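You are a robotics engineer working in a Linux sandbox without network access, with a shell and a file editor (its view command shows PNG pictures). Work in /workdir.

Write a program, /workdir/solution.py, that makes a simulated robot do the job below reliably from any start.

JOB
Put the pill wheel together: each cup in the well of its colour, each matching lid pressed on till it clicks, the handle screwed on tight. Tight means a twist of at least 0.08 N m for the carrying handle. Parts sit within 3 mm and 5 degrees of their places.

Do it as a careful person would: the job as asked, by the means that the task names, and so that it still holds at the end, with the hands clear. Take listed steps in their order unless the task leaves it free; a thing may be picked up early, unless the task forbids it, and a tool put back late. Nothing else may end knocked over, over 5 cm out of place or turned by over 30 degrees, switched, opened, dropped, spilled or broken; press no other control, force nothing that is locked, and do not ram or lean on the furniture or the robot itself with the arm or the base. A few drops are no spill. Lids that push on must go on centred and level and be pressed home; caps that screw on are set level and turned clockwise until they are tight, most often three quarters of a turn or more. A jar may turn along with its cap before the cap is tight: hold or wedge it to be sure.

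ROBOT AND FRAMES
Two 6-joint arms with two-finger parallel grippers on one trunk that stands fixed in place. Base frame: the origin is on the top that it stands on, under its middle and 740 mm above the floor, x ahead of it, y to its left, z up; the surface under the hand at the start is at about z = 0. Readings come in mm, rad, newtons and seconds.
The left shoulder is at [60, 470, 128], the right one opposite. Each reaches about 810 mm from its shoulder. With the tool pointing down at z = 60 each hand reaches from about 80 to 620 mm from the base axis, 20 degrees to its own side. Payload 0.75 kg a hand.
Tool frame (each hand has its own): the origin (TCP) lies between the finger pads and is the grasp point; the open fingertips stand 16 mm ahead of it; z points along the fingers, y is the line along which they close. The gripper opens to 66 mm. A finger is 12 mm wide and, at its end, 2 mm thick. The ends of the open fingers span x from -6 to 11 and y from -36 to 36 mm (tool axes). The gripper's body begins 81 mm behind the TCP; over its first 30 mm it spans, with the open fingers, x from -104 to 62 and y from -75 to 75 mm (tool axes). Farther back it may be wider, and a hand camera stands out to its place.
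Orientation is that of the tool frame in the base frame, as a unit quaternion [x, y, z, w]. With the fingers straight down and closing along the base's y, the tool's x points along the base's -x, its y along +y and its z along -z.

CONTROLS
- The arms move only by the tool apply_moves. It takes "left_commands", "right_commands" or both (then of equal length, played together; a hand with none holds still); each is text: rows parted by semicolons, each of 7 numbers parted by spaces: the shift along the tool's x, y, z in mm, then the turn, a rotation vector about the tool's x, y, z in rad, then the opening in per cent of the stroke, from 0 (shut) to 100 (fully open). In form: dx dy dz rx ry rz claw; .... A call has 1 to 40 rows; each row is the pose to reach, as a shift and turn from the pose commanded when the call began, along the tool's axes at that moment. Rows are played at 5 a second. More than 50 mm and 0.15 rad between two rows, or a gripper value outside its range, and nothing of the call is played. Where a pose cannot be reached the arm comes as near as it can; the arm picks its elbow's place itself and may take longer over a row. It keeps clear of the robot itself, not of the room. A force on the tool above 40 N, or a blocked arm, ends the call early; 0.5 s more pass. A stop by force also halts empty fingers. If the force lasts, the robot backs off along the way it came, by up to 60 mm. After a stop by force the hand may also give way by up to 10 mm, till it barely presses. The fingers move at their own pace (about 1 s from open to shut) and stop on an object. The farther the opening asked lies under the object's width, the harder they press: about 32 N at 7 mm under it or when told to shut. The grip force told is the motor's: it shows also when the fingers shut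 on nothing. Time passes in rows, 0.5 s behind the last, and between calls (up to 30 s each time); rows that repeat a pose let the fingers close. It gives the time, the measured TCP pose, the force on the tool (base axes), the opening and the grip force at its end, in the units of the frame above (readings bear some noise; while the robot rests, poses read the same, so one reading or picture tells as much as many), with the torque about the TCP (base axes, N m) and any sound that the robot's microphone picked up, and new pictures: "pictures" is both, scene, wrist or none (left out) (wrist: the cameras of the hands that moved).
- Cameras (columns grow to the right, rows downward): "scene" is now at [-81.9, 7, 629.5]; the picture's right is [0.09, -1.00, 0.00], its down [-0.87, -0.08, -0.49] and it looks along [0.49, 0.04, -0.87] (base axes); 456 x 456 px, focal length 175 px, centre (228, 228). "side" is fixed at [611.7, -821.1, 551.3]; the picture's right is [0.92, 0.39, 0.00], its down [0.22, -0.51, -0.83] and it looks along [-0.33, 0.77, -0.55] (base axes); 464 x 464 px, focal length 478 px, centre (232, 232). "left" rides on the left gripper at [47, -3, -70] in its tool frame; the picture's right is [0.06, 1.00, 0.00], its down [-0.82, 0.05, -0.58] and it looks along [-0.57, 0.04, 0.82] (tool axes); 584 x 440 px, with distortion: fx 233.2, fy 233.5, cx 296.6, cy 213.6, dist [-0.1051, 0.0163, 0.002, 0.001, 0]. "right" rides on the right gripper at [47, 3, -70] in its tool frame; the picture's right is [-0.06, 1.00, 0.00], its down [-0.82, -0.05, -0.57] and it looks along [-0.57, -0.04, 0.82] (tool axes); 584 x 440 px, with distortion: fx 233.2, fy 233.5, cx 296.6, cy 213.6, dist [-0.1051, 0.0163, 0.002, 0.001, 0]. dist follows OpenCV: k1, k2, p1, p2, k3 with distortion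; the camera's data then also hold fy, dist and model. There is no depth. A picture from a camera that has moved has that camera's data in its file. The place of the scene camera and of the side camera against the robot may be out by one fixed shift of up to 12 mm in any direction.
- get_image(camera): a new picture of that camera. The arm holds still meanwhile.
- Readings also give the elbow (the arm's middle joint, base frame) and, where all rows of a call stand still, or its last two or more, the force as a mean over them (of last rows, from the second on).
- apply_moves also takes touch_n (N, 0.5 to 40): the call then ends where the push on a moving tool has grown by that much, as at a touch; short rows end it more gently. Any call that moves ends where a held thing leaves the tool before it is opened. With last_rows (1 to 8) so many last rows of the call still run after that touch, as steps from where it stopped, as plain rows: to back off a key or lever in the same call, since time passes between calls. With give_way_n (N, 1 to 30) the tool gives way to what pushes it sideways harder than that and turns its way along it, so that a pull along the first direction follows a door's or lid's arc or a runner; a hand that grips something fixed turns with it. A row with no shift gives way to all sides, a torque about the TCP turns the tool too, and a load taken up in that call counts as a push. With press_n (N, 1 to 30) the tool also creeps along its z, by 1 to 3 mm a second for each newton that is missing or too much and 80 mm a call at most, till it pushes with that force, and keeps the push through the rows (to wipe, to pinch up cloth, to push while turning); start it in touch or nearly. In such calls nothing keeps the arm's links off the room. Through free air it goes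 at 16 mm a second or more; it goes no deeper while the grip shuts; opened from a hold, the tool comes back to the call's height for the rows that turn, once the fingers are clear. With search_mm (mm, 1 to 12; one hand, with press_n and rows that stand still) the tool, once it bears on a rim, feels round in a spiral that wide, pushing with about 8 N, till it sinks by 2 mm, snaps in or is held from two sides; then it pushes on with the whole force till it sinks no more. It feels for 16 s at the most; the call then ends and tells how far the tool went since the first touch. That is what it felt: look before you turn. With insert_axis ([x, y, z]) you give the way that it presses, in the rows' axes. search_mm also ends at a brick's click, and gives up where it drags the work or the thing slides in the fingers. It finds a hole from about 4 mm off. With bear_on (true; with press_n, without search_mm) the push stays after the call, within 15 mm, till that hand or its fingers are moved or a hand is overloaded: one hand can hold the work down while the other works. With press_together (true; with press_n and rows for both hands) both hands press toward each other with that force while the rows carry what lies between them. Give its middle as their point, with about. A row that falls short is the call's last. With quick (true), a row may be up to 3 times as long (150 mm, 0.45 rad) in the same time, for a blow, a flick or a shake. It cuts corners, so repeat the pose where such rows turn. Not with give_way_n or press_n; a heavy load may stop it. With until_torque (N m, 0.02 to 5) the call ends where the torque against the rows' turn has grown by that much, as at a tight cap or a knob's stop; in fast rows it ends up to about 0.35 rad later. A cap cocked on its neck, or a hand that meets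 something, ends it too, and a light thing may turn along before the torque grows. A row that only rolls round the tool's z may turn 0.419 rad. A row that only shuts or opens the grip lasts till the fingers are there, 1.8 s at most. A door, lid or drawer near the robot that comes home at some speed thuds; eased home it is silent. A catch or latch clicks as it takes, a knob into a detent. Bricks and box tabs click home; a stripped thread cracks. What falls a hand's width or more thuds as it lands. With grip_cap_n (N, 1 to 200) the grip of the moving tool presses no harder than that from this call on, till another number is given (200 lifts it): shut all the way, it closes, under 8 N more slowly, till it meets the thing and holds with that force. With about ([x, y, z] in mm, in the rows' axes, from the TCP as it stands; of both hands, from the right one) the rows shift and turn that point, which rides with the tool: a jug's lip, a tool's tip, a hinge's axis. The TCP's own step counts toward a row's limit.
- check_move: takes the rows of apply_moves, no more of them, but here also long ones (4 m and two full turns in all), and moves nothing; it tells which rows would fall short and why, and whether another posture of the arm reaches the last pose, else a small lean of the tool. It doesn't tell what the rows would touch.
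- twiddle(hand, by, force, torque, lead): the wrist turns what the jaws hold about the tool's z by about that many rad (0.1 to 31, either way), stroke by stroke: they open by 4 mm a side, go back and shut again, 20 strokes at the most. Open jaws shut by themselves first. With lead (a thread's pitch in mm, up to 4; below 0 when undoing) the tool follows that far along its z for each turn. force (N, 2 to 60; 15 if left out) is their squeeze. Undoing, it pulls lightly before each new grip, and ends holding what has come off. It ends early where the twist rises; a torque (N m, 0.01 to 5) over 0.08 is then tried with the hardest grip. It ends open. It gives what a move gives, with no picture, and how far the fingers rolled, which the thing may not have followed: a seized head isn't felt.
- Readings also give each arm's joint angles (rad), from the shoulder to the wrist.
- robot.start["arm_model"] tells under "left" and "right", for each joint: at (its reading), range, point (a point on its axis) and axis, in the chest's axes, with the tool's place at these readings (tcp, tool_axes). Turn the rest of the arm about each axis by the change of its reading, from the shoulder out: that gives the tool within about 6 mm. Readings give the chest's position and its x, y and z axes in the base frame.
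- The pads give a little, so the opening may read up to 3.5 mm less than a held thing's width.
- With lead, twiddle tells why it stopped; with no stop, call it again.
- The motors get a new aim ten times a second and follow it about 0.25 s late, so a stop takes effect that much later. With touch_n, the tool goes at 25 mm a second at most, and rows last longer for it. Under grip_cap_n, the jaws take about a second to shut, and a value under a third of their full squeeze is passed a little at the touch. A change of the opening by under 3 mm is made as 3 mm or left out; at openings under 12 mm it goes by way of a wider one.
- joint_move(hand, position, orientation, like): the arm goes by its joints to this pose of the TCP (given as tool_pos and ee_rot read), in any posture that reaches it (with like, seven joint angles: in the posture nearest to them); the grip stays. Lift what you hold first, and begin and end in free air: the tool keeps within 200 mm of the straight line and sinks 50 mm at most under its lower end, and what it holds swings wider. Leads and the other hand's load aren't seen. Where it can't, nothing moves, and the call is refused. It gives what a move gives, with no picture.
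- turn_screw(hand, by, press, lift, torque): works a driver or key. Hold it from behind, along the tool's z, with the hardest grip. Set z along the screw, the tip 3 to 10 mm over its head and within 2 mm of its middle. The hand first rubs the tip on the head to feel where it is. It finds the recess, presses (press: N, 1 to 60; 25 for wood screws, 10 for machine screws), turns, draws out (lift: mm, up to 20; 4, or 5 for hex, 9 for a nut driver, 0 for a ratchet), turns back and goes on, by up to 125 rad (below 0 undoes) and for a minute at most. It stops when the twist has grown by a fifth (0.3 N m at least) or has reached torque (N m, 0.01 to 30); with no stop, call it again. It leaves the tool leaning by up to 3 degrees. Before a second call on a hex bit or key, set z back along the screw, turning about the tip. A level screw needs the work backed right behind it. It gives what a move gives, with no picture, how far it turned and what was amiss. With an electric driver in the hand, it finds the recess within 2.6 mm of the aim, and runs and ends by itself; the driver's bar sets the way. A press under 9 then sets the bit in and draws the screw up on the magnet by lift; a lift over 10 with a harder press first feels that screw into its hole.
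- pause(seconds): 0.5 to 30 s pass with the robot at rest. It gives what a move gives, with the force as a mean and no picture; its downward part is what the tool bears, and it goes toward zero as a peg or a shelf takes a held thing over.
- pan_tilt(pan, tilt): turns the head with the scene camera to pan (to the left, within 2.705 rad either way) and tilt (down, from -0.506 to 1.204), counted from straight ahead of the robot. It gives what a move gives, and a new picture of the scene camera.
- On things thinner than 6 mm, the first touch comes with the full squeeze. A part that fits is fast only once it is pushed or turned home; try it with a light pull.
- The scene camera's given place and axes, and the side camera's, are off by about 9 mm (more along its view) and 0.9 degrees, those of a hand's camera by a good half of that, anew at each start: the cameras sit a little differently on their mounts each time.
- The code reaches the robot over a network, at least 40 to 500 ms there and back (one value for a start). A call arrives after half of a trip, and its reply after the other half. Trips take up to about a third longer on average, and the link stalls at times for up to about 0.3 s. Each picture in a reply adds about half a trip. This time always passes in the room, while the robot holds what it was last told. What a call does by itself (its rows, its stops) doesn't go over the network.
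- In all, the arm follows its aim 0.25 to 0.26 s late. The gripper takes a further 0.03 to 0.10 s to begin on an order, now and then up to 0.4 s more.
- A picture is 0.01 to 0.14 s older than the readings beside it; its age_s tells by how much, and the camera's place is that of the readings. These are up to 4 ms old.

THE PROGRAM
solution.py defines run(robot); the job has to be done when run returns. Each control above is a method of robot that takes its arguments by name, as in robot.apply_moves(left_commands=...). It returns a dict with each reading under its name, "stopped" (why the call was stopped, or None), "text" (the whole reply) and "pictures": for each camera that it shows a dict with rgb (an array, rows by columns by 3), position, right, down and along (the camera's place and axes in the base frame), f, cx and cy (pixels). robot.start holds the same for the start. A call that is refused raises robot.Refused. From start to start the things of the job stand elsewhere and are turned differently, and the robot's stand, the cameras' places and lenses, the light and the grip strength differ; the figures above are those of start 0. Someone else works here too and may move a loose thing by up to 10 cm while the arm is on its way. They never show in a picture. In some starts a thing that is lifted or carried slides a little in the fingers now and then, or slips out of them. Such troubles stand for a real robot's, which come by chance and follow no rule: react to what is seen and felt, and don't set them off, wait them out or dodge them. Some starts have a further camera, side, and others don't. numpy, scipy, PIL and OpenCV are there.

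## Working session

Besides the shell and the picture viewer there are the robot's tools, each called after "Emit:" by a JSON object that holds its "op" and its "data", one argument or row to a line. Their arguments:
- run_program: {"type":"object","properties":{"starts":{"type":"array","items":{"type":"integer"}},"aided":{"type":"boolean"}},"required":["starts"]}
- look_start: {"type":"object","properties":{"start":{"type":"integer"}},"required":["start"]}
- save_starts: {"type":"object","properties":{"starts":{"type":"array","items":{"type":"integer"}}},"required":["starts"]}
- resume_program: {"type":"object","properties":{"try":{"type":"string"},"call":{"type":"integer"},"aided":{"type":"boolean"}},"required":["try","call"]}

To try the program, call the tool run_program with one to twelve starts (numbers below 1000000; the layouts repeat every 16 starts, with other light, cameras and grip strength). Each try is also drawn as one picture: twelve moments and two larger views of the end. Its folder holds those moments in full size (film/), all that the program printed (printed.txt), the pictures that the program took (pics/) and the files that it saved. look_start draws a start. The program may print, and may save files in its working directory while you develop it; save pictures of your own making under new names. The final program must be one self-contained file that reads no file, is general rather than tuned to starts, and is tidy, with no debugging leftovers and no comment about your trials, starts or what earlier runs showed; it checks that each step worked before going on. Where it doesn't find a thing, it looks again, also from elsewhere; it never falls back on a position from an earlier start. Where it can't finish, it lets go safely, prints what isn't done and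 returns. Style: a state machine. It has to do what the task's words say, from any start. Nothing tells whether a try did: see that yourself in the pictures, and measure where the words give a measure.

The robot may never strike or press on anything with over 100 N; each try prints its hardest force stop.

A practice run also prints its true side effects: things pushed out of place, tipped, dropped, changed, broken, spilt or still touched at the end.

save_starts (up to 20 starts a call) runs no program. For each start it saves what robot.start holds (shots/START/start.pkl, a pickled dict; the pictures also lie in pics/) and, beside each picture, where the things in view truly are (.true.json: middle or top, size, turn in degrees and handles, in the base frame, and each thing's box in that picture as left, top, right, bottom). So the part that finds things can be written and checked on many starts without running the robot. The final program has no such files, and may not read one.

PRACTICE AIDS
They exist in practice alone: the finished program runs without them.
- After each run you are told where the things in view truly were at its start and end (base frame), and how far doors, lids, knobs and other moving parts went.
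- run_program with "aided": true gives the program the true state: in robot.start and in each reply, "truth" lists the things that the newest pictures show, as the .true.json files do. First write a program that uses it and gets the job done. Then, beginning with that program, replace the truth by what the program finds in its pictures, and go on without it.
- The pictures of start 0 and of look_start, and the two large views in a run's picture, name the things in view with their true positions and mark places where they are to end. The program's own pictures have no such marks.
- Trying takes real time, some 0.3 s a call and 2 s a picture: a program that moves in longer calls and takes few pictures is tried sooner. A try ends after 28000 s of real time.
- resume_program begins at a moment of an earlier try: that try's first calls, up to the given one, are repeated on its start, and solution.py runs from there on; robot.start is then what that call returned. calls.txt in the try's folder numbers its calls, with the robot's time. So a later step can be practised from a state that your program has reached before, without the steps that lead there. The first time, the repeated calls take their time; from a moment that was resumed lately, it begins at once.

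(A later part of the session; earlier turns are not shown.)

```bash
cd /workdir && cat src/a_head.py src/d_table.py
```

```text
"""Puts the weekly pill wheel together: cups, then lids, then the carrying handle.

The head camera maps the table and the hand cameras measure each part by fitting its outline.
Every sight of the wheel also refines a model of each arm's joint and camera errors.
Lengths are in mm, angles in rad, poses are 4 x 4 matrices in the base frame unless noted.
"""
from collections import Counter, namedtuple
from itertools import product

import cv2
import numpy as np
from scipy.optimize import minimize
from scipy.spatial.transform import Rotation

COLOURS = ("red", "orange", "yellow", "green", "teal", "blue", "purple")
HUES = np.array([2.0, 21.0, 44.0, 110.0, 185.0, 227.0, 273.0])
HUE_SPREAD = np.array([12.0, 13.0, 33.0, 28.0, 20.0, 20.0, 22.0])
WHITE, IVORY, BLACK = -1, -2, -3  # the plate, the handle, the fingers
VIVID, FAINT = 0.27, 0.13  # least saturations; glare leaves only a faint colour

# The wheel; its frame has x toward the red well, and the colours follow clockwise.
PLATE_RADIUS, PLATE_TOP = 104.3, 9.0
RING_OUTER, RING_INNER, RING_TOP = 21.8, 18.75, 21.0
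STUD_TOP = 21.0
LID_SEAT = 31.0
WELLS = np.array([[66.0 * np.cos(a), 66.0 * np.sin(a), PLATE_TOP]
                  for a in -2 * np.pi / 7 * np.arange(7)])

# Loose parts as (radius, height) profiles, each with its origin in the middle of its foot.
PROFILES = {
    "cup": ((17.4, 0.0), (18.0, 0.7), (18.0, 39.4), (17.5, 40.0)),
    "lid": ((21.0, 0.0), (21.0, 12.4), (20.4, 13.0)),
    "handle": ((15.0, 0.0), (15.0, 4.0), (8.5, 14.0), (8.5, 54.0), (16.2, 60.0), (16.2, 76.0), (12.2, 80.0)),
}
HEIGHT = {kind: profile[-1][1] for kind, profile in PROFILES.items()}
RADIUS = {kind: max(r for r, _ in profile) for kind, profile in PROFILES.items()}

Part = namedtuple("Part", "kind colour")
HANDLE = Part("handle", IVORY)
PARTS = [Part(kind, colour) for kind in ("cup", "lid") for colour in range(7)] + [HANDLE]

# The gripper, in the tool frame. Finger points give y from the finger's inner face.
STROKE = 66.0
FINGERTIP = np.array([3.4, 0.0, 16.0])
PAD = np.array([3.4, 0.0, 12.0])
GRIPPER_MIDDLE = np.array([-20.0, 0.0, -70.0])
FINGER_OUTLINE = np.array([[-16.7, 6.3, -66.0], [-26.0, 6.8, -51.0], [-1.5, 0.0, 16.0],
                           [8.4, 0.0, 16.0], [8.4, 1.7, 16.0], [15.65, 19.3, -22.0],
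                           [29.0, 22.0, -46.0], [29.0, 70.0, -46.0], [-16.7, 70.0, -66.0]])

# The arms: waist, shoulder, elbow, forearm twist, wrist pitch, wrist roll.
UPPER_ARM, FOREARM, HAND, ELBOW_CRANK = 305.88, 300.03, 199.7, 0.196
REAL_JOINTS = [0, 1, 3, 4, 5, 6]
STIFFNESS = np.array([43.0, 265.0, 227.0, 10.0, 37.0, 10.0])  # N m per rad
SLIGHT_TURN = np.array([2.0, 5.0, 4.0, 5.0, 4.0, 5.0]) / 1000  # too little to reverse a joint for
PARKED = np.array([0.0, -0.3, 1.8, 0.0, 1.5, 0.0])
ROBOT_BODY = ((0, 0, 55, 80), (-12, 0, 30, 200), (-35, 0, 32, 700),  # x, y, radius, height
              (60, 470, 105, 40), (60, 470, 72, 330), (60, -470, 105, 40), (60, -470, 72, 330))
UP = np.array([0.0, 0.0, 1.0])
FULL_TURN = np.linspace(0, 2 * np.pi, 24, endpoint=False)


# ---------------------------------------------------------------- geometry

def rotation(vector):
    return cv2.Rodrigues(np.asarray(vector, float))[0]


def turn_of(matrix):
    return Rotation.from_matrix(matrix[:3, :3]).as_rotvec()


def pose(position=(0, 0, 0), matrix=np.eye(3)):
    result = np.eye(4)
    result[:3, :3], result[:3, 3] = matrix, position
    return result


def about_y(angle):
    return pose(matrix=rotation([0, angle, 0]))


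def about_z(angle):
    return pose(matrix=rotation([0, 0, angle]))


def nudge(step):
    """The pose for a shift and a rotation vector."""
    return pose(step[:3], rotation(step[3:]))


def step_of(frame):
    return np.r_[frame[:3, 3], turn_of(frame)]


def inverse(frame):
    return pose(-frame[:3, :3].T @ frame[:3, 3], frame[:3, :3].T)


def carry(frame, points):
    return np.asarray(points, float) @ frame[:3, :3].T + frame[:3, 3]


def raised(frame, height):
    return pose(UP * height) @ frame


def norm(vectors):
    return np.linalg.norm(vectors, axis=-1)


def unit(vectors):
    return vectors / np.maximum(norm(vectors), 1e-6)[..., None]


def wrap(angle):
    return (angle + np.pi) % (2 * np.pi) - np.pi


def bearing(vector):
    return np.arctan2(vector[1], vector[0])


def circle(radius, height, at=(0, 0), count=48):
    angles = np.linspace(0, 2 * np.pi, count, endpoint=False)
    return np.c_[at[0] + radius * np.cos(angles), at[1] + radius * np.sin(angles),
                 np.full(count, height)]


def lathe(profile, at=(0, 0, 0)):
    return np.vstack([circle(r, z + at[2], at) for r, z in profile])


def middle_of(part, frame):
    return carry(frame, UP * HEIGHT[part.kind] / 2)


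def radius_at(kind, heights):
    return np.interp(heights, *np.transpose(PROFILES[kind])[::-1])


def padded(kind, margin):
    """Points on a part's surface, a little out from it."""
    return lathe([(r + margin, z + margin * np.sign(z)) for r, z in PROFILES[kind]])


def alike(first, second, shift, turn):
    return norm(step_of(inverse(first) @ second) / ([shift] * 3 + [turn] * 3)) < 1


def derivative(function, size, delta=1e-4):
    """The Jacobian at zero of a function of a vector."""
    base = function(np.zeros(size))
    return np.stack([(function(d) - base) / delta for d in np.eye(size) * delta], axis=-1)


def spread(shift, height, tilt, spin):
    """A covariance for the pose of a round thing, in its own frame."""
    return np.diag(np.square([shift, shift, height, tilt, tilt, spin]))


# ---------------------------------------------------------------- the table

Reading = namedtuple("Reading", "score part frame")


def apart(readings):
    """Whether the readings of a cup and a lid can both be true."""
    middles = [middle_of(reading.part, reading.frame) for reading in readings]
    return len(middles) < 2 or norm((middles[0] - middles[1])[:2]) > 28


class Table:
    """What is known of the things on the table."""

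    def __init__(self, tracker):
        self.tracker = tracker
        self.loose = {}  # the poses of the parts that are still to be fitted
        self.strays = {}  # of those that have fallen onto the wheel, the poses in its frame
        self.laid_down = set()  # those that lie on a spot chosen for them
        self.fitted = set()
        self.unpressed, self.askew = set(), set()  # fitted lids that have to be pressed
        self.sheets = []  # the outlines of the instruction sheets
        self.mirages = []  # where a part seemed to be, but was not

    def seat(self, part, wheel=None):
        return (self.tracker.wheel() if wheel is None else wheel) @ pose(seat_of(part))

    def undone(self):
        return [part for part in PARTS if part not in self.fitted - self.unpressed - self.askew]

    def uppermost(self):
        """The cups and lids in the wheel that have nothing on top."""
        covered = {Part("cup", part.colour) for part in self.fitted if part.kind == "lid"}
        return self.fitted - covered - {HANDLE}

    def note_stray(self, part, frame):
        self.strays[part], self.loose[part] = frame, self.tracker.wheel() @ frame

    def forget(self, part):
        """Drops what is known of a loose part's place."""
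        self.loose.pop(part, None)
        self.strays.pop(part, None)
        self.laid_down.discard(part)

    def turn_over(self, part):
        """Notes that a part has its ends the other way round."""
        for poses in (self.loose, self.strays):
            if part in poses:
                poses[part] = end_over_end(part.kind, poses[part])

    def miss(self, part):
        """Notes that a part is not where it seemed to be."""
        self.mirages.append((part, middle_of(part, self.loose[part])))
        self.forget(part)

    def obstacles(self, but=None):
        """Upright cylinders as rows of x, y, radius and height, without one part and its well."""
        wheel = self.tracker.wheel()
        rows = list(ROBOT_BODY) + [(*wheel[:2, 3], PLATE_RADIUS, PLATE_TOP)]
        if but in self.strays:
            rows += [(x, y, RING_OUTER, RING_TOP) for x, y, _ in carry(wheel, WELLS)]
        for part in PARTS:
            kind = part.kind
            if part in self.fitted and (but in self.strays or part.colour != getattr(but, "colour", None)):
                foot = self.seat(part)[:3, 3]
                rows.append((*foot[:2], RADIUS[kind], foot[2] + HEIGHT[kind]))
            elif part in self.loose and part != but:
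                frame = self.loose[part]
                top = carry(frame, lathe(PROFILES[kind]))[:, 2].max()
                rows += [(*carry(frame, UP * HEIGHT[kind] * share)[:2], RADIUS[kind], top) for share in (0.15, 0.5, 0.85)]
        for outline in self.sheets:
            front = outline[:, 0].min()
            rows += [(front + back, y, 30, height) for back, height in ((25, 70), (70, 150), (115, 260))
                     for y in np.arange(outline[:, 1].min(), outline[:, 1].max() + 20, 40)]
        return np.array(rows)

    def shows(self, picture, wheel, part):
        """How much of what only this part would cover in the wheel has its colour; NaN if unseen."""
        others = wells_mask(picture, wheel, self.fitted - {part})
        own = body_mask(picture, self.seat(part, wheel), body_of(part))
        telling = morph(own & ~others & (picture.hidden == 0), cv2.MORPH_ERODE, 3) > 0
        coloured = (picture.off_hue[..., part.colour] < 40) & (picture.saturation > 0.17)
        return np.mean(coloured[telling]) if telling.sum() > 25 else np.nan

    def overhang(self, picture, wheel, part):
        """How much of a fitted part shows beside its place in the wheel."""
        near, far = (picture.cover(carry(self.seat(part, wheel), padded(part.kind, margin)),
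                                   np.zeros_like(picture.hidden)) for margin in (2, 14))
        known = morph(wells_mask(picture, wheel, self.fitted) | picture.hidden, cv2.MORPH_DILATE, 5)
        return np.sum(picture.classes[far > (near | known)] == part.colour) / max(near.sum(), 500)

    def evidence(self, picture, wheel, part):
        """How much each pixel speaks for or against a stray cup's or lid's lying there."""
        own = morph(picture.faint_classes == part.colour, cv2.MORPH_CLOSE, 7)
        known = body_mask(picture, wheel, wheel_bodies(self.fitted)[part.colour])
        for other, frame in self.loose.items():
            if other.colour == part.colour:
                picture.cover(carry(frame, padded(other.kind, 12)), known)
        against = np.where(picture.classes == WHITE, -1.0, -0.25)
        evidence = np.where(own, 1.0 - morph(known, cv2.MORPH_DILATE, 3), against)
        return evidence * (picture.hidden == 0) * (picture.value > 0.4 * picture.level)

    def edges(self, picture, wheel):
        """Which way, and how surely, the picture gets paler at each pixel but those of the wells."""
        pale = np.log(blurred(picture.rgb, 1.0).min(2) + 0.2 * picture.level)
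        slope = np.dstack(np.gradient(pale)[::-1])
        wells = wells_mask(picture, wheel, self.fitted)
        covered = morph(morph(wells & (picture.classes == WHITE), cv2.MORPH_OPEN, 11), cv2.MORPH_DILATE, 15)
        known = morph((wells > covered) | picture.hidden, cv2.MORPH_DILATE, 5)
        return slope * (np.pad(1 - known[1:-1, 1:-1], 1) / (norm(slope) + 0.03))[..., None]

    def hide_wells(self, picture, wheel=None):
        """Hides the wells with what they hold, against which no outline can be trusted."""
        wheel = self.tracker.wheel() if wheel is None else wheel
        for colour, well in enumerate(WELLS):
            top = max([RING_TOP] + [seat_of(part)[2] + HEIGHT[part.kind] for part in self.fitted if part.colour == colour])
            picture.cover(carry(wheel, np.vstack([circle(RING_OUTER + 1.5, z, well) for z in (PLATE_TOP, top + 1)])))

    def hide_known(self, picture):
        """Hides the wheel and the sheet, whose colours could be taken for loose parts."""
        wheel = self.tracker.wheel()
        slack = 0.015 * norm(picture.frame[:3, 3] - wheel[:3, 3])
        shapes = [lathe(((PLATE_RADIUS + slack, 0), (PLATE_RADIUS + slack, RING_TOP)))]
        shapes += [lathe([(RADIUS[part.kind] + slack, z) for z in (0, HEIGHT[part.kind] + slack)], seat_of(part))
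                   for part in self.fitted]
        for shape in shapes:
            picture.cover(carry(wheel, shape))
        for outline in self.sheets:
            picture.cover(np.c_[outline, np.zeros(len(outline))])

    def note(self, picture, around=None):
        """Updates the places of the loose parts in a head picture, or in a hand picture round a spot.

        Returns the parts that it found.
        """
        self.hide_known(picture)
        seen = set()
        sought = [part for part in PARTS if part not in self.fitted and part not in self.strays]
        for colour in {part.colour for part in sought}:
            wanted = [part for part in sought if part.colour == colour]
            found = [(blob, faint) for faint in (False, True) for blob in blobs(picture, colour, faint)]
            options = [[None, *filter(None, (self.reading(picture, *patch, part, around) for patch in found))]
                       for part in wanted]
            choices = ([reading for reading in choice if reading] for choice in product(*options))
            best = max(filter(apart, choices), key=lambda choice: sum(reading.score for reading in choice))
            for _, part, frame in best:
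                same_way = part == HANDLE or frame[:, 2] @ self.loose.get(part, frame)[:, 2] > -0.5
                self.loose[part] = frame if same_way else end_over_end(part.kind, frame)
                seen.add(part)
        return seen

    def reading(self, picture, blob, faint, part, around):
        """How well a blob passes for a part, and the part's pose; None if it doesn't."""
        close, spot = around is not None, picture.on_level(centroid(blob), 15.0)
        moved = norm((spot - middle_of(part, self.loose[part]))[:2]) if part in self.loose else 0.0
        if not on_table(spot) or (close and (norm((spot - around)[:2]) > 170 or moved > 170)):
            return None
        overlap, frame = match_part(picture, blob, part, may_lie=close or part == HANDLE)
        least = (0.7 if part == HANDLE else 0.8) if close else 0.5
        brighter = np.log(np.median(picture.value[blob > 0]) / picture.level).clip(-0.6, 0.6)
        score = overlap - 0.7 - 0.15 * faint + 0.5 * plain_around(picture, blob)
        score += 0.3 * brighter * (-1 if part.kind == "cup" else 1)
        if close:
            score += 0.15 * (moved < 35)
        else:
            score -= 0.3 * (spot[0] > 640 or abs(spot[1]) > 600)
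            visits = sum(other == part and norm(middle_of(part, frame) - place) < 40 for other, place in self.mirages)
            score *= max(1 - 0.5 * visits, 0)
        return Reading(score, part, frame) if score > 0 and overlap > least else None
```

```bash
cd /workdir && sed -n 335,392p src/f_job.py; cat src/e_plan.py
```

```text
    def search_table(self):
        """Looks for a missing part from elsewhere: with the head, then with the hands."""
        self.park()
        for pan, tilt in ((0.0, 1.2), (0.6, 0.95), (-0.6, 0.95)):
            if self.part in self.table.note(self.head_picture(pan, tilt)):
                return self.approach
        for spot in ([x, y, 0.0] for y in (400, 130, -130, -400) for x in (220, 460)):
            self.take_arm(self.nearest_arm(spot))
            picture = self.view(np.array(spot), 190, 0.0)
            if picture and self.part in self.table.note(picture, spot):
                return self.approach
        self.table.mirages.clear()
        if self.part == HANDLE:  # it is hard to see where it has fallen onto its stud, so it is felt for there
            self.table.note_stray(HANDLE, pose(seat_of(HANDLE) + 4 * UP))
        return self.postpone

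    # -- taking a part

    def approach(self):
        """Takes a hand over the part and looks, until the part is where that hand expects it."""
        part, table, looker = self.part, self.table, None
        for _ in range(4):
            frame = table.loose[part]
            middle = middle_of(part, frame)
            self.move = move = self.planner().move(frame)
            if move:
                self.goal = frame @ about_z(move.spin) @ inverse(move.grip)
                if move.arm is looker and alike(hover(self.goal, VIEW_HEIGHT), looker.tool(), 40, 0.6):
                    return self.grasp if self.ends_checked else self.check_ends
                self.take_arm(move.arm)
                move.arm.wanted_opening = WIDE
                self.travel(move.arm, move.arm.solve(hover(self.goal, VIEW_HEIGHT)), look=True)
            elif looker:
                return self.postpone
            else:
                self.take_arm(self.nearest_arm(middle))
                if not self.view(middle, 100, 0.0):
                    table.miss(part)
                    return self.survey
            looker, noted = self.arm, part in table.note(self.arm.picture(), middle)
            guesses = [frame, end_over_end(part.kind, frame)] if part == HANDLE and frame[2, 2] < 0.7 else [frame]
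            if not self.measure_loose(*guesses) and not noted:
                table.miss(part)
                return self.failed(self.survey)
        return self.choose

    def postpone(self):
        """Leaves a part that can't be found or taken now until the others of its kind are done."""
        self.setbacks[self.part] += 1
        self.tries[self.part] += 3
        return self.survey

    def check_ends(self):
        """Looks whether a cup or lid has its top where its pose has it, from the side if need be."""
        part, table, self.ends_checked = self.part, self.table, True
        for aside in (0, 90, -90):
            frame = table.loose[part]

# ---------------------------------------------------------------- planning

Way = namedtuple("Way", "cost grip rests")  # the attitudes to lay a part down in; None for the wheel
Move = namedtuple("Move", "cost arm grip opening spin spot")  # the spot is None for the wheel
Press = namedtuple("Press", "cost arm grip tool")
Stroke = namedtuple("Stroke", "cost arm tool angle")

GRASP_HEIGHT = {"cup": 27.0, "lid": 8.0, "handle": 68.0}
CARRY_HEIGHT = 70.0
WIDE = 58.0
UPRIGHT_LEANS = np.array([0.0, 0.15, 0.3, 0.42, 0.54, 0.65, -0.15, -0.3])
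RIGHTING_LEANS = np.array([0.87, 1.05, 1.25, -0.6, -0.7, -0.85, -1.0])
SIDEWAYS_LEANS = np.outer([1.57, 1.27, 1.87, 1.0, 2.15], [1, -1]).ravel()
UPRIGHT = [np.eye(4)]


def hand_points(opening):
    """Points on the fingers, the gripper's body, the camera and the wrist, in the tool frame."""
    sections = ((16, -2, 9, 3), (4, -7, 11, 8), (-10, -12, 14, 14), (-22, -16, 16, 20), (-46, -25, 29, 23))
    fingers = [(x, side * (opening / 2 + y), z) for z, low, high, thick in sections
               for x in (low, high) for y in (0, thick) for side in (-1, 1)]
    body = [(x, y, z) for x in np.linspace(-104, 62, 7) for y in np.linspace(-75, 75, 7) for z in (-81, -111)]
    camera = [(x, y, -62) for x in (35, 62) for y in (-15, 15)]
    return np.vstack([fingers, body, camera, circle(55, -150, count=8), circle(55, -210, count=8)])


def clearance(points, obstacles):
    gaps = np.hypot(points[:, :1] - obstacles[:, 0], points[:, 1:2] - obstacles[:, 1]) - obstacles[:, 2]
    return np.maximum(gaps, points[:, 2:] - obstacles[:, 3]).min()


def grip_of(kind, lean, height=None):
    """A part's pose in the tool frame, where the fingers lean by this much against its axis."""
    on_roll_axis = kind == "handle" and lean == 0
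    pad = PAD * [not on_roll_axis, 1, 1]
    return inverse(pose(UP * (height or GRASP_HEIGHT[kind])) @ hand_attitude(0, lean) @ pose(-pad))


def grip_by_ends(kind, side):
    """A part's pose in the tool frame, where it hangs between the pads by the top of its two ends."""
    tool = pose(UP * (2 * RADIUS[kind] - 7)) @ hand_attitude(side * np.pi / 2, 0) @ pose(-PAD)
    return inverse(tool) @ lying(kind, 0)


def by_ends(grip):
    return abs(grip[1, 2]) > 0.7


def gripped_at(grip):
    """How far up a part's axis the pads hold it."""
    return carry(inverse(grip), PAD)[2]


def widths(kind, grip):
    """How wide a part is between the pads, and next to them."""
    across = 2 * radius_at(kind, gripped_at(grip) + np.array([-7, 0, 7]))
    return np.full(3, HEIGHT[kind]) if by_ends(grip) else across


def on_side(kind, grip):
    """The attitudes in which a part that is held so may be laid on its side."""
    return [lying(kind, 0) @ about_z(spin) for spin in ((0, 0.4, -0.4) if by_ends(grip) else (0, np.pi))]


def hover(tool, height):
    """A pose this much higher than the tool's, and drawn back a little along the fingers."""
    back = tool @ pose(-35 * UP)
    return raised(back, height - (back - tool)[2, 3])


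def turned_about(axis, angle, tool):
    return pose(axis[:3, 3]) @ about_z(angle) @ pose(-axis[:3, 3]) @ tool


def strain(arm, tool, least_bend):
    """How awkward a pose is for an arm; infinite where it can't be held well."""
    waist, shoulder, elbow, twist, pitch, roll = arm.solve(tool)
    bend = elbow - ELBOW_CRANK
    if not (least_bend < bend < 2.7 and 0.3 < pitch < 2.1 and -1.7 < shoulder < 1.15
            and abs(twist) < 2.0 and max(abs(waist), abs(roll)) < 2.9):
        return np.inf
    return (max(1 - bend, 0) / 0.2) ** 2 + (max(0.7 - pitch, 0) / 0.2) ** 2 + (twist / 0.6) ** 2 + (roll / 2.5) ** 2


class Planner:
    """Chooses the arm, the grip and the hand's poses for the next move of one part."""

    def __init__(self, arms, table, part, failures):
        self.arms, self.table, self.part, self.failures = arms, table, part, failures
        self.obstacles = table.obstacles(but=part)
        self.least_gap = -3 if part in table.strays else 1  # among the cups the fingers may have to brush past
        self.hand = hand_points(0 if part in table.fitted else 2 * RADIUS[part.kind] + 12)

    def cost(self, arm, tool, rise, hand=None):
        """Of working at a pose that is approached from this high above."""
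        total = strain(arm, tool, 0.66)
        if total == np.inf or max(strain(arm, high, 0.47) for high in (raised(tool, rise), hover(tool, rise))) == np.inf:
            return np.inf
        hand = self.hand if hand is None else hand
        points = carry(tool, hand)
        gap = min(clearance(np.vstack([points, carry(hover(tool, rise), hand)]), self.obstacles),
                  points[hand[:, 2] < -50, 2].min())
        if gap < self.least_gap or points[:, 2].min() < 0.8:
            return np.inf
        from_base = norm((carry(tool, GRIPPER_MIDDLE) - arm.shoulder[:3, 3])[:2])
        total += (max(14 - gap, 0) / 3) ** 2 + (max(200 - from_base, 0) / 6) ** 2 + (tool[2, 1] / 0.1) ** 2
        return total + 10 * sum(other is arm and alike(failed, tool, 30, 0.3) for other, failed in self.failures)

    def costs(self, arm, tools, rise, hand=None, travel=0.0):
        return np.array([self.cost(arm, tool, rise, hand) + travel * min(norm(arm.solve(tool) - arm.joints), 3)
                         for tool in tools])

    def placing(self, arm, grip, spot, travel=0.0):
        """The cost and the tool's pose for putting the held part on a spot or into the wheel."""
        if spot is None and self.part == HANDLE:
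            stroke = self.stroke(arm, grip, CARRY_HEIGHT - PLATE_TOP)
            return stroke.cost, stroke.tool
        frame = self.table.seat(self.part) if spot is None else spot
        middle = pose(middle_of(self.part, frame))
        tools = [turned_about(middle, yaw, frame @ inverse(grip)) for yaw in FULL_TURN]
        costs = self.costs(arm, tools, CARRY_HEIGHT - frame[2, 3] * (spot is None), travel=travel)
        if frame[2, 2] < 0.7:  # a lying part is most easily stood up with its top toward the arm
            way = min((other.shoulder[:3, 3] - frame[:3, 3] for other in self.arms), key=norm)
            costs += (wrap(bearing(frame[:, 2]) + FULL_TURN - bearing(way)) / 0.5) ** 2
        return costs.min(), tools[costs.argmin()]

    def best_press(self):
        """The best way to set the shut fingertips on the middle of a lid in the wheel."""
        presses = []
        for arm, lean in product(self.arms, UPRIGHT_LEANS):
            grip = inverse(pose(UP * HEIGHT["lid"]) @ hand_attitude(0, lean) @ pose(-FINGERTIP))
            cost, tool = self.placing(arm, grip, None, travel=2.0)
            presses.append(Press(cost + (lean / 0.35) ** 2, arm, grip, tool))
        return min(presses, key=lambda press: press.cost)

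    def stroke(self, arm, grip, rise):
        """The longest clockwise turn that an arm can give the handle on its stud."""
        seat = self.table.seat(HANDLE)[:3, 3]
        step = 0.2
        headings = bearing(seat - arm.shoulder[:3, 3]) + np.arange(2.8, -2.9, -step)
        tools = [pose(seat) @ about_z(heading) @ inverse(grip) for heading in headings]
        costs = np.array([self.cost(arm, tool, rise) for tool in tools] + [np.inf])
        lengths = [np.argmax(costs[first:] > 15) for first in range(len(tools))]
        first = int(np.argmax(lengths))
        angle = step * (lengths[first] - 1)
        if angle < 0.7:
            return Stroke(np.inf, arm, None, 0.0)
        return Stroke(costs[first:first + lengths[first]].mean() + 20 / angle, arm, tools[first], angle)

    def best_stroke(self):
        strokes = [self.stroke(arm, grip_of("handle", lean), 35) for arm in self.arms for lean in UPRIGHT_LEANS[:6]]
        return min(strokes, key=lambda stroke: stroke.cost + 1.5 * (norm(stroke.arm.joints - PARKED) < 0.15))

    def spots(self, arm, near, count=8):
        """Free places on the table that suit this arm and the one that is to finish the part."""
        seat = self.table.seat(self.part)[:3, 3]
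        finisher = min(self.arms, key=lambda other: norm(other.shoulder[:3, 3] - seat) - 40 * (other is arm))
        grid = table_grid((290, 0), 450, 30.0).reshape(-1, 2)
        grid = grid[(grid[:, 0] > 70) & (grid[:, 0] < 540)]
        x, y, radius, height = self.obstacles.T
        free = (np.hypot(grid[:, :1] - x, grid[:, 1:] - y) - radius - 0.25 * (height.clip(60, 260) - 60)).min(1)
        costs = (np.maximum(80 - free, 0) / 15) ** 2 + norm(grid - near[:2]) / 150
        for user in (arm, finisher):
            distance = norm(grid - user.shoulder[:2, 3])
            costs += (np.maximum(distance - 440, 0) / 70) ** 2 + (np.maximum(330 - distance, 0) / 40) ** 2
        costs[free < HEIGHT[self.part.kind] / 2 + 32] = np.inf
        while count and costs.min() < np.inf:
            place = grid[costs.argmin()]
            yield costs.min(), np.r_[place, 0]
            costs[norm(grid - place) < 50] = np.inf
            count -= 1

    def best_spot(self, arm, grip, near, rests):
        """The cost and the part's pose for laying it down in one of these attitudes."""
        options = [(cost + self.placing(arm, grip, pose(place) @ rest)[0], pose(place) @ rest)
                   for cost, place in self.spots(arm, near) for rest in rests]
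        return min(options, key=lambda option: option[0], default=(np.inf, None))

    def ways(self, frame):
        """The ways to take a part that has this pose, and to put it down.

        One that is upside down is first laid on its side, and then stood up. A move that only
        takes a part elsewhere counts as a detour.
        """
        def leaning(leans, best_lean, rests, height=None):
            return [Way(((abs(wrap(lean)) - best_lean) / 0.35) ** 2, grip_of(kind, lean, height), rests)
                    for lean in leans]

        def dearer(ways, cost):
            return [way._replace(cost=way.cost + cost) for way in ways]

        kind = self.part.kind
        sideways, low = on_side(kind, grip_of(kind, 0)), HEIGHT[kind] - GRASP_HEIGHT[kind]
        upright, righting = leaning(UPRIGHT_LEANS, 0.0, UPRIGHT), leaning(RIGHTING_LEANS, 0.9, UPRIGHT)
        end_grips = [grip_by_ends(kind, side) for side in (-1, 1) if kind != "handle"]
        level = [Way(0, grip, on_side(kind, grip)) for grip in end_grips]
        level += dearer(leaning(SIDEWAYS_LEANS, 1.6, sideways, HEIGHT[kind] / 2), 4)
        toppling = leaning(np.pi - RIGHTING_LEANS, np.pi - 0.8, sideways, low)
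        inverted = leaning(np.pi - UPRIGHT_LEANS, np.pi, [end_over_end(kind, np.eye(4))], low)
        if self.part in self.table.strays:
            return upright + righting + dearer(level + toppling, 8) + dearer(inverted, 16)
        detour = 90 if self.part in self.table.laid_down else 24
        if frame[2, 2] > 0.7:
            return leaning(UPRIGHT_LEANS, 0.0, None) + dearer(upright, detour)
        return righting + dearer(level, detour) if frame[2, 2] > -0.7 else toppling + dearer(inverted, detour)

    def move(self, frame):
        """The best move for the part: into the wheel if it can be, else a step toward that."""
        kind = self.part.kind
        frame = raised(frame, np.clip(-carry(frame, lathe(PROFILES[kind]))[:, 2].min(), 0, 12))
        best, least = None, np.inf
        for narrow, (cost, grip, rests), arm in product((False, True), self.ways(frame), self.arms):
            cost += 6 * narrow
            if cost >= least:
                continue
            opening = widths(kind, grip).max() + 8 if narrow else WIDE
            tools = [frame @ about_z(spin) @ inverse(grip) for spin in FULL_TURN]
            costs = cost + self.costs(arm, tools, CARRY_HEIGHT, hand_points(opening), travel=1.5)
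            if costs.min() >= least:
                continue
            more, spot = ((self.placing(arm, grip, None)[0], None) if rests is None
                          else self.best_spot(arm, grip, frame[:3, 3], rests))
            if costs.min() + more < least:
                least = costs.min() + more
                best = Move(least, arm, grip, opening, FULL_TURN[costs.argmin()], spot)
        return best


def route(arm, goal, obstacles, points):
    """Joint waypoints to a goal, with a detour where the straight way comes too near something."""
    def gap(joints):
        body = carry(arm.stated(joints + arm.errors[:6]), points)
        return min(clearance(body, obstacles), body[:, 2].min())

    def narrowest(way):
        legs = zip([arm.joints] + way, way)
        return min(gap(joints) for start, end in legs for joints in np.linspace(start, end, 14))

    def drawn_in(joints, share):
        return joints + share * (PARKED - joints) * [0, 1, 1, 1, 1, 0]

    start, middle = arm.joints, (arm.joints + goal) / 2
    ways = [[goal], [drawn_in(middle, 0.2), goal], [drawn_in(middle, 0.45), goal],
            [np.r_[start[:5], goal[5]], goal], [np.r_[goal[:5], start[5]], goal]]
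    ways += [[drawn_in(start, share), drawn_in(goal, share), goal] for share in (0.25, 0.5, 1.0)]
    enough, gaps = min(gap(start) - 2, gap(goal) - 2, 14), []
    for way in ways:
        gaps.append(narrowest(way))
        if gaps[-1] >= enough:
            break
    return ways[int(np.argmax(gaps))]
```

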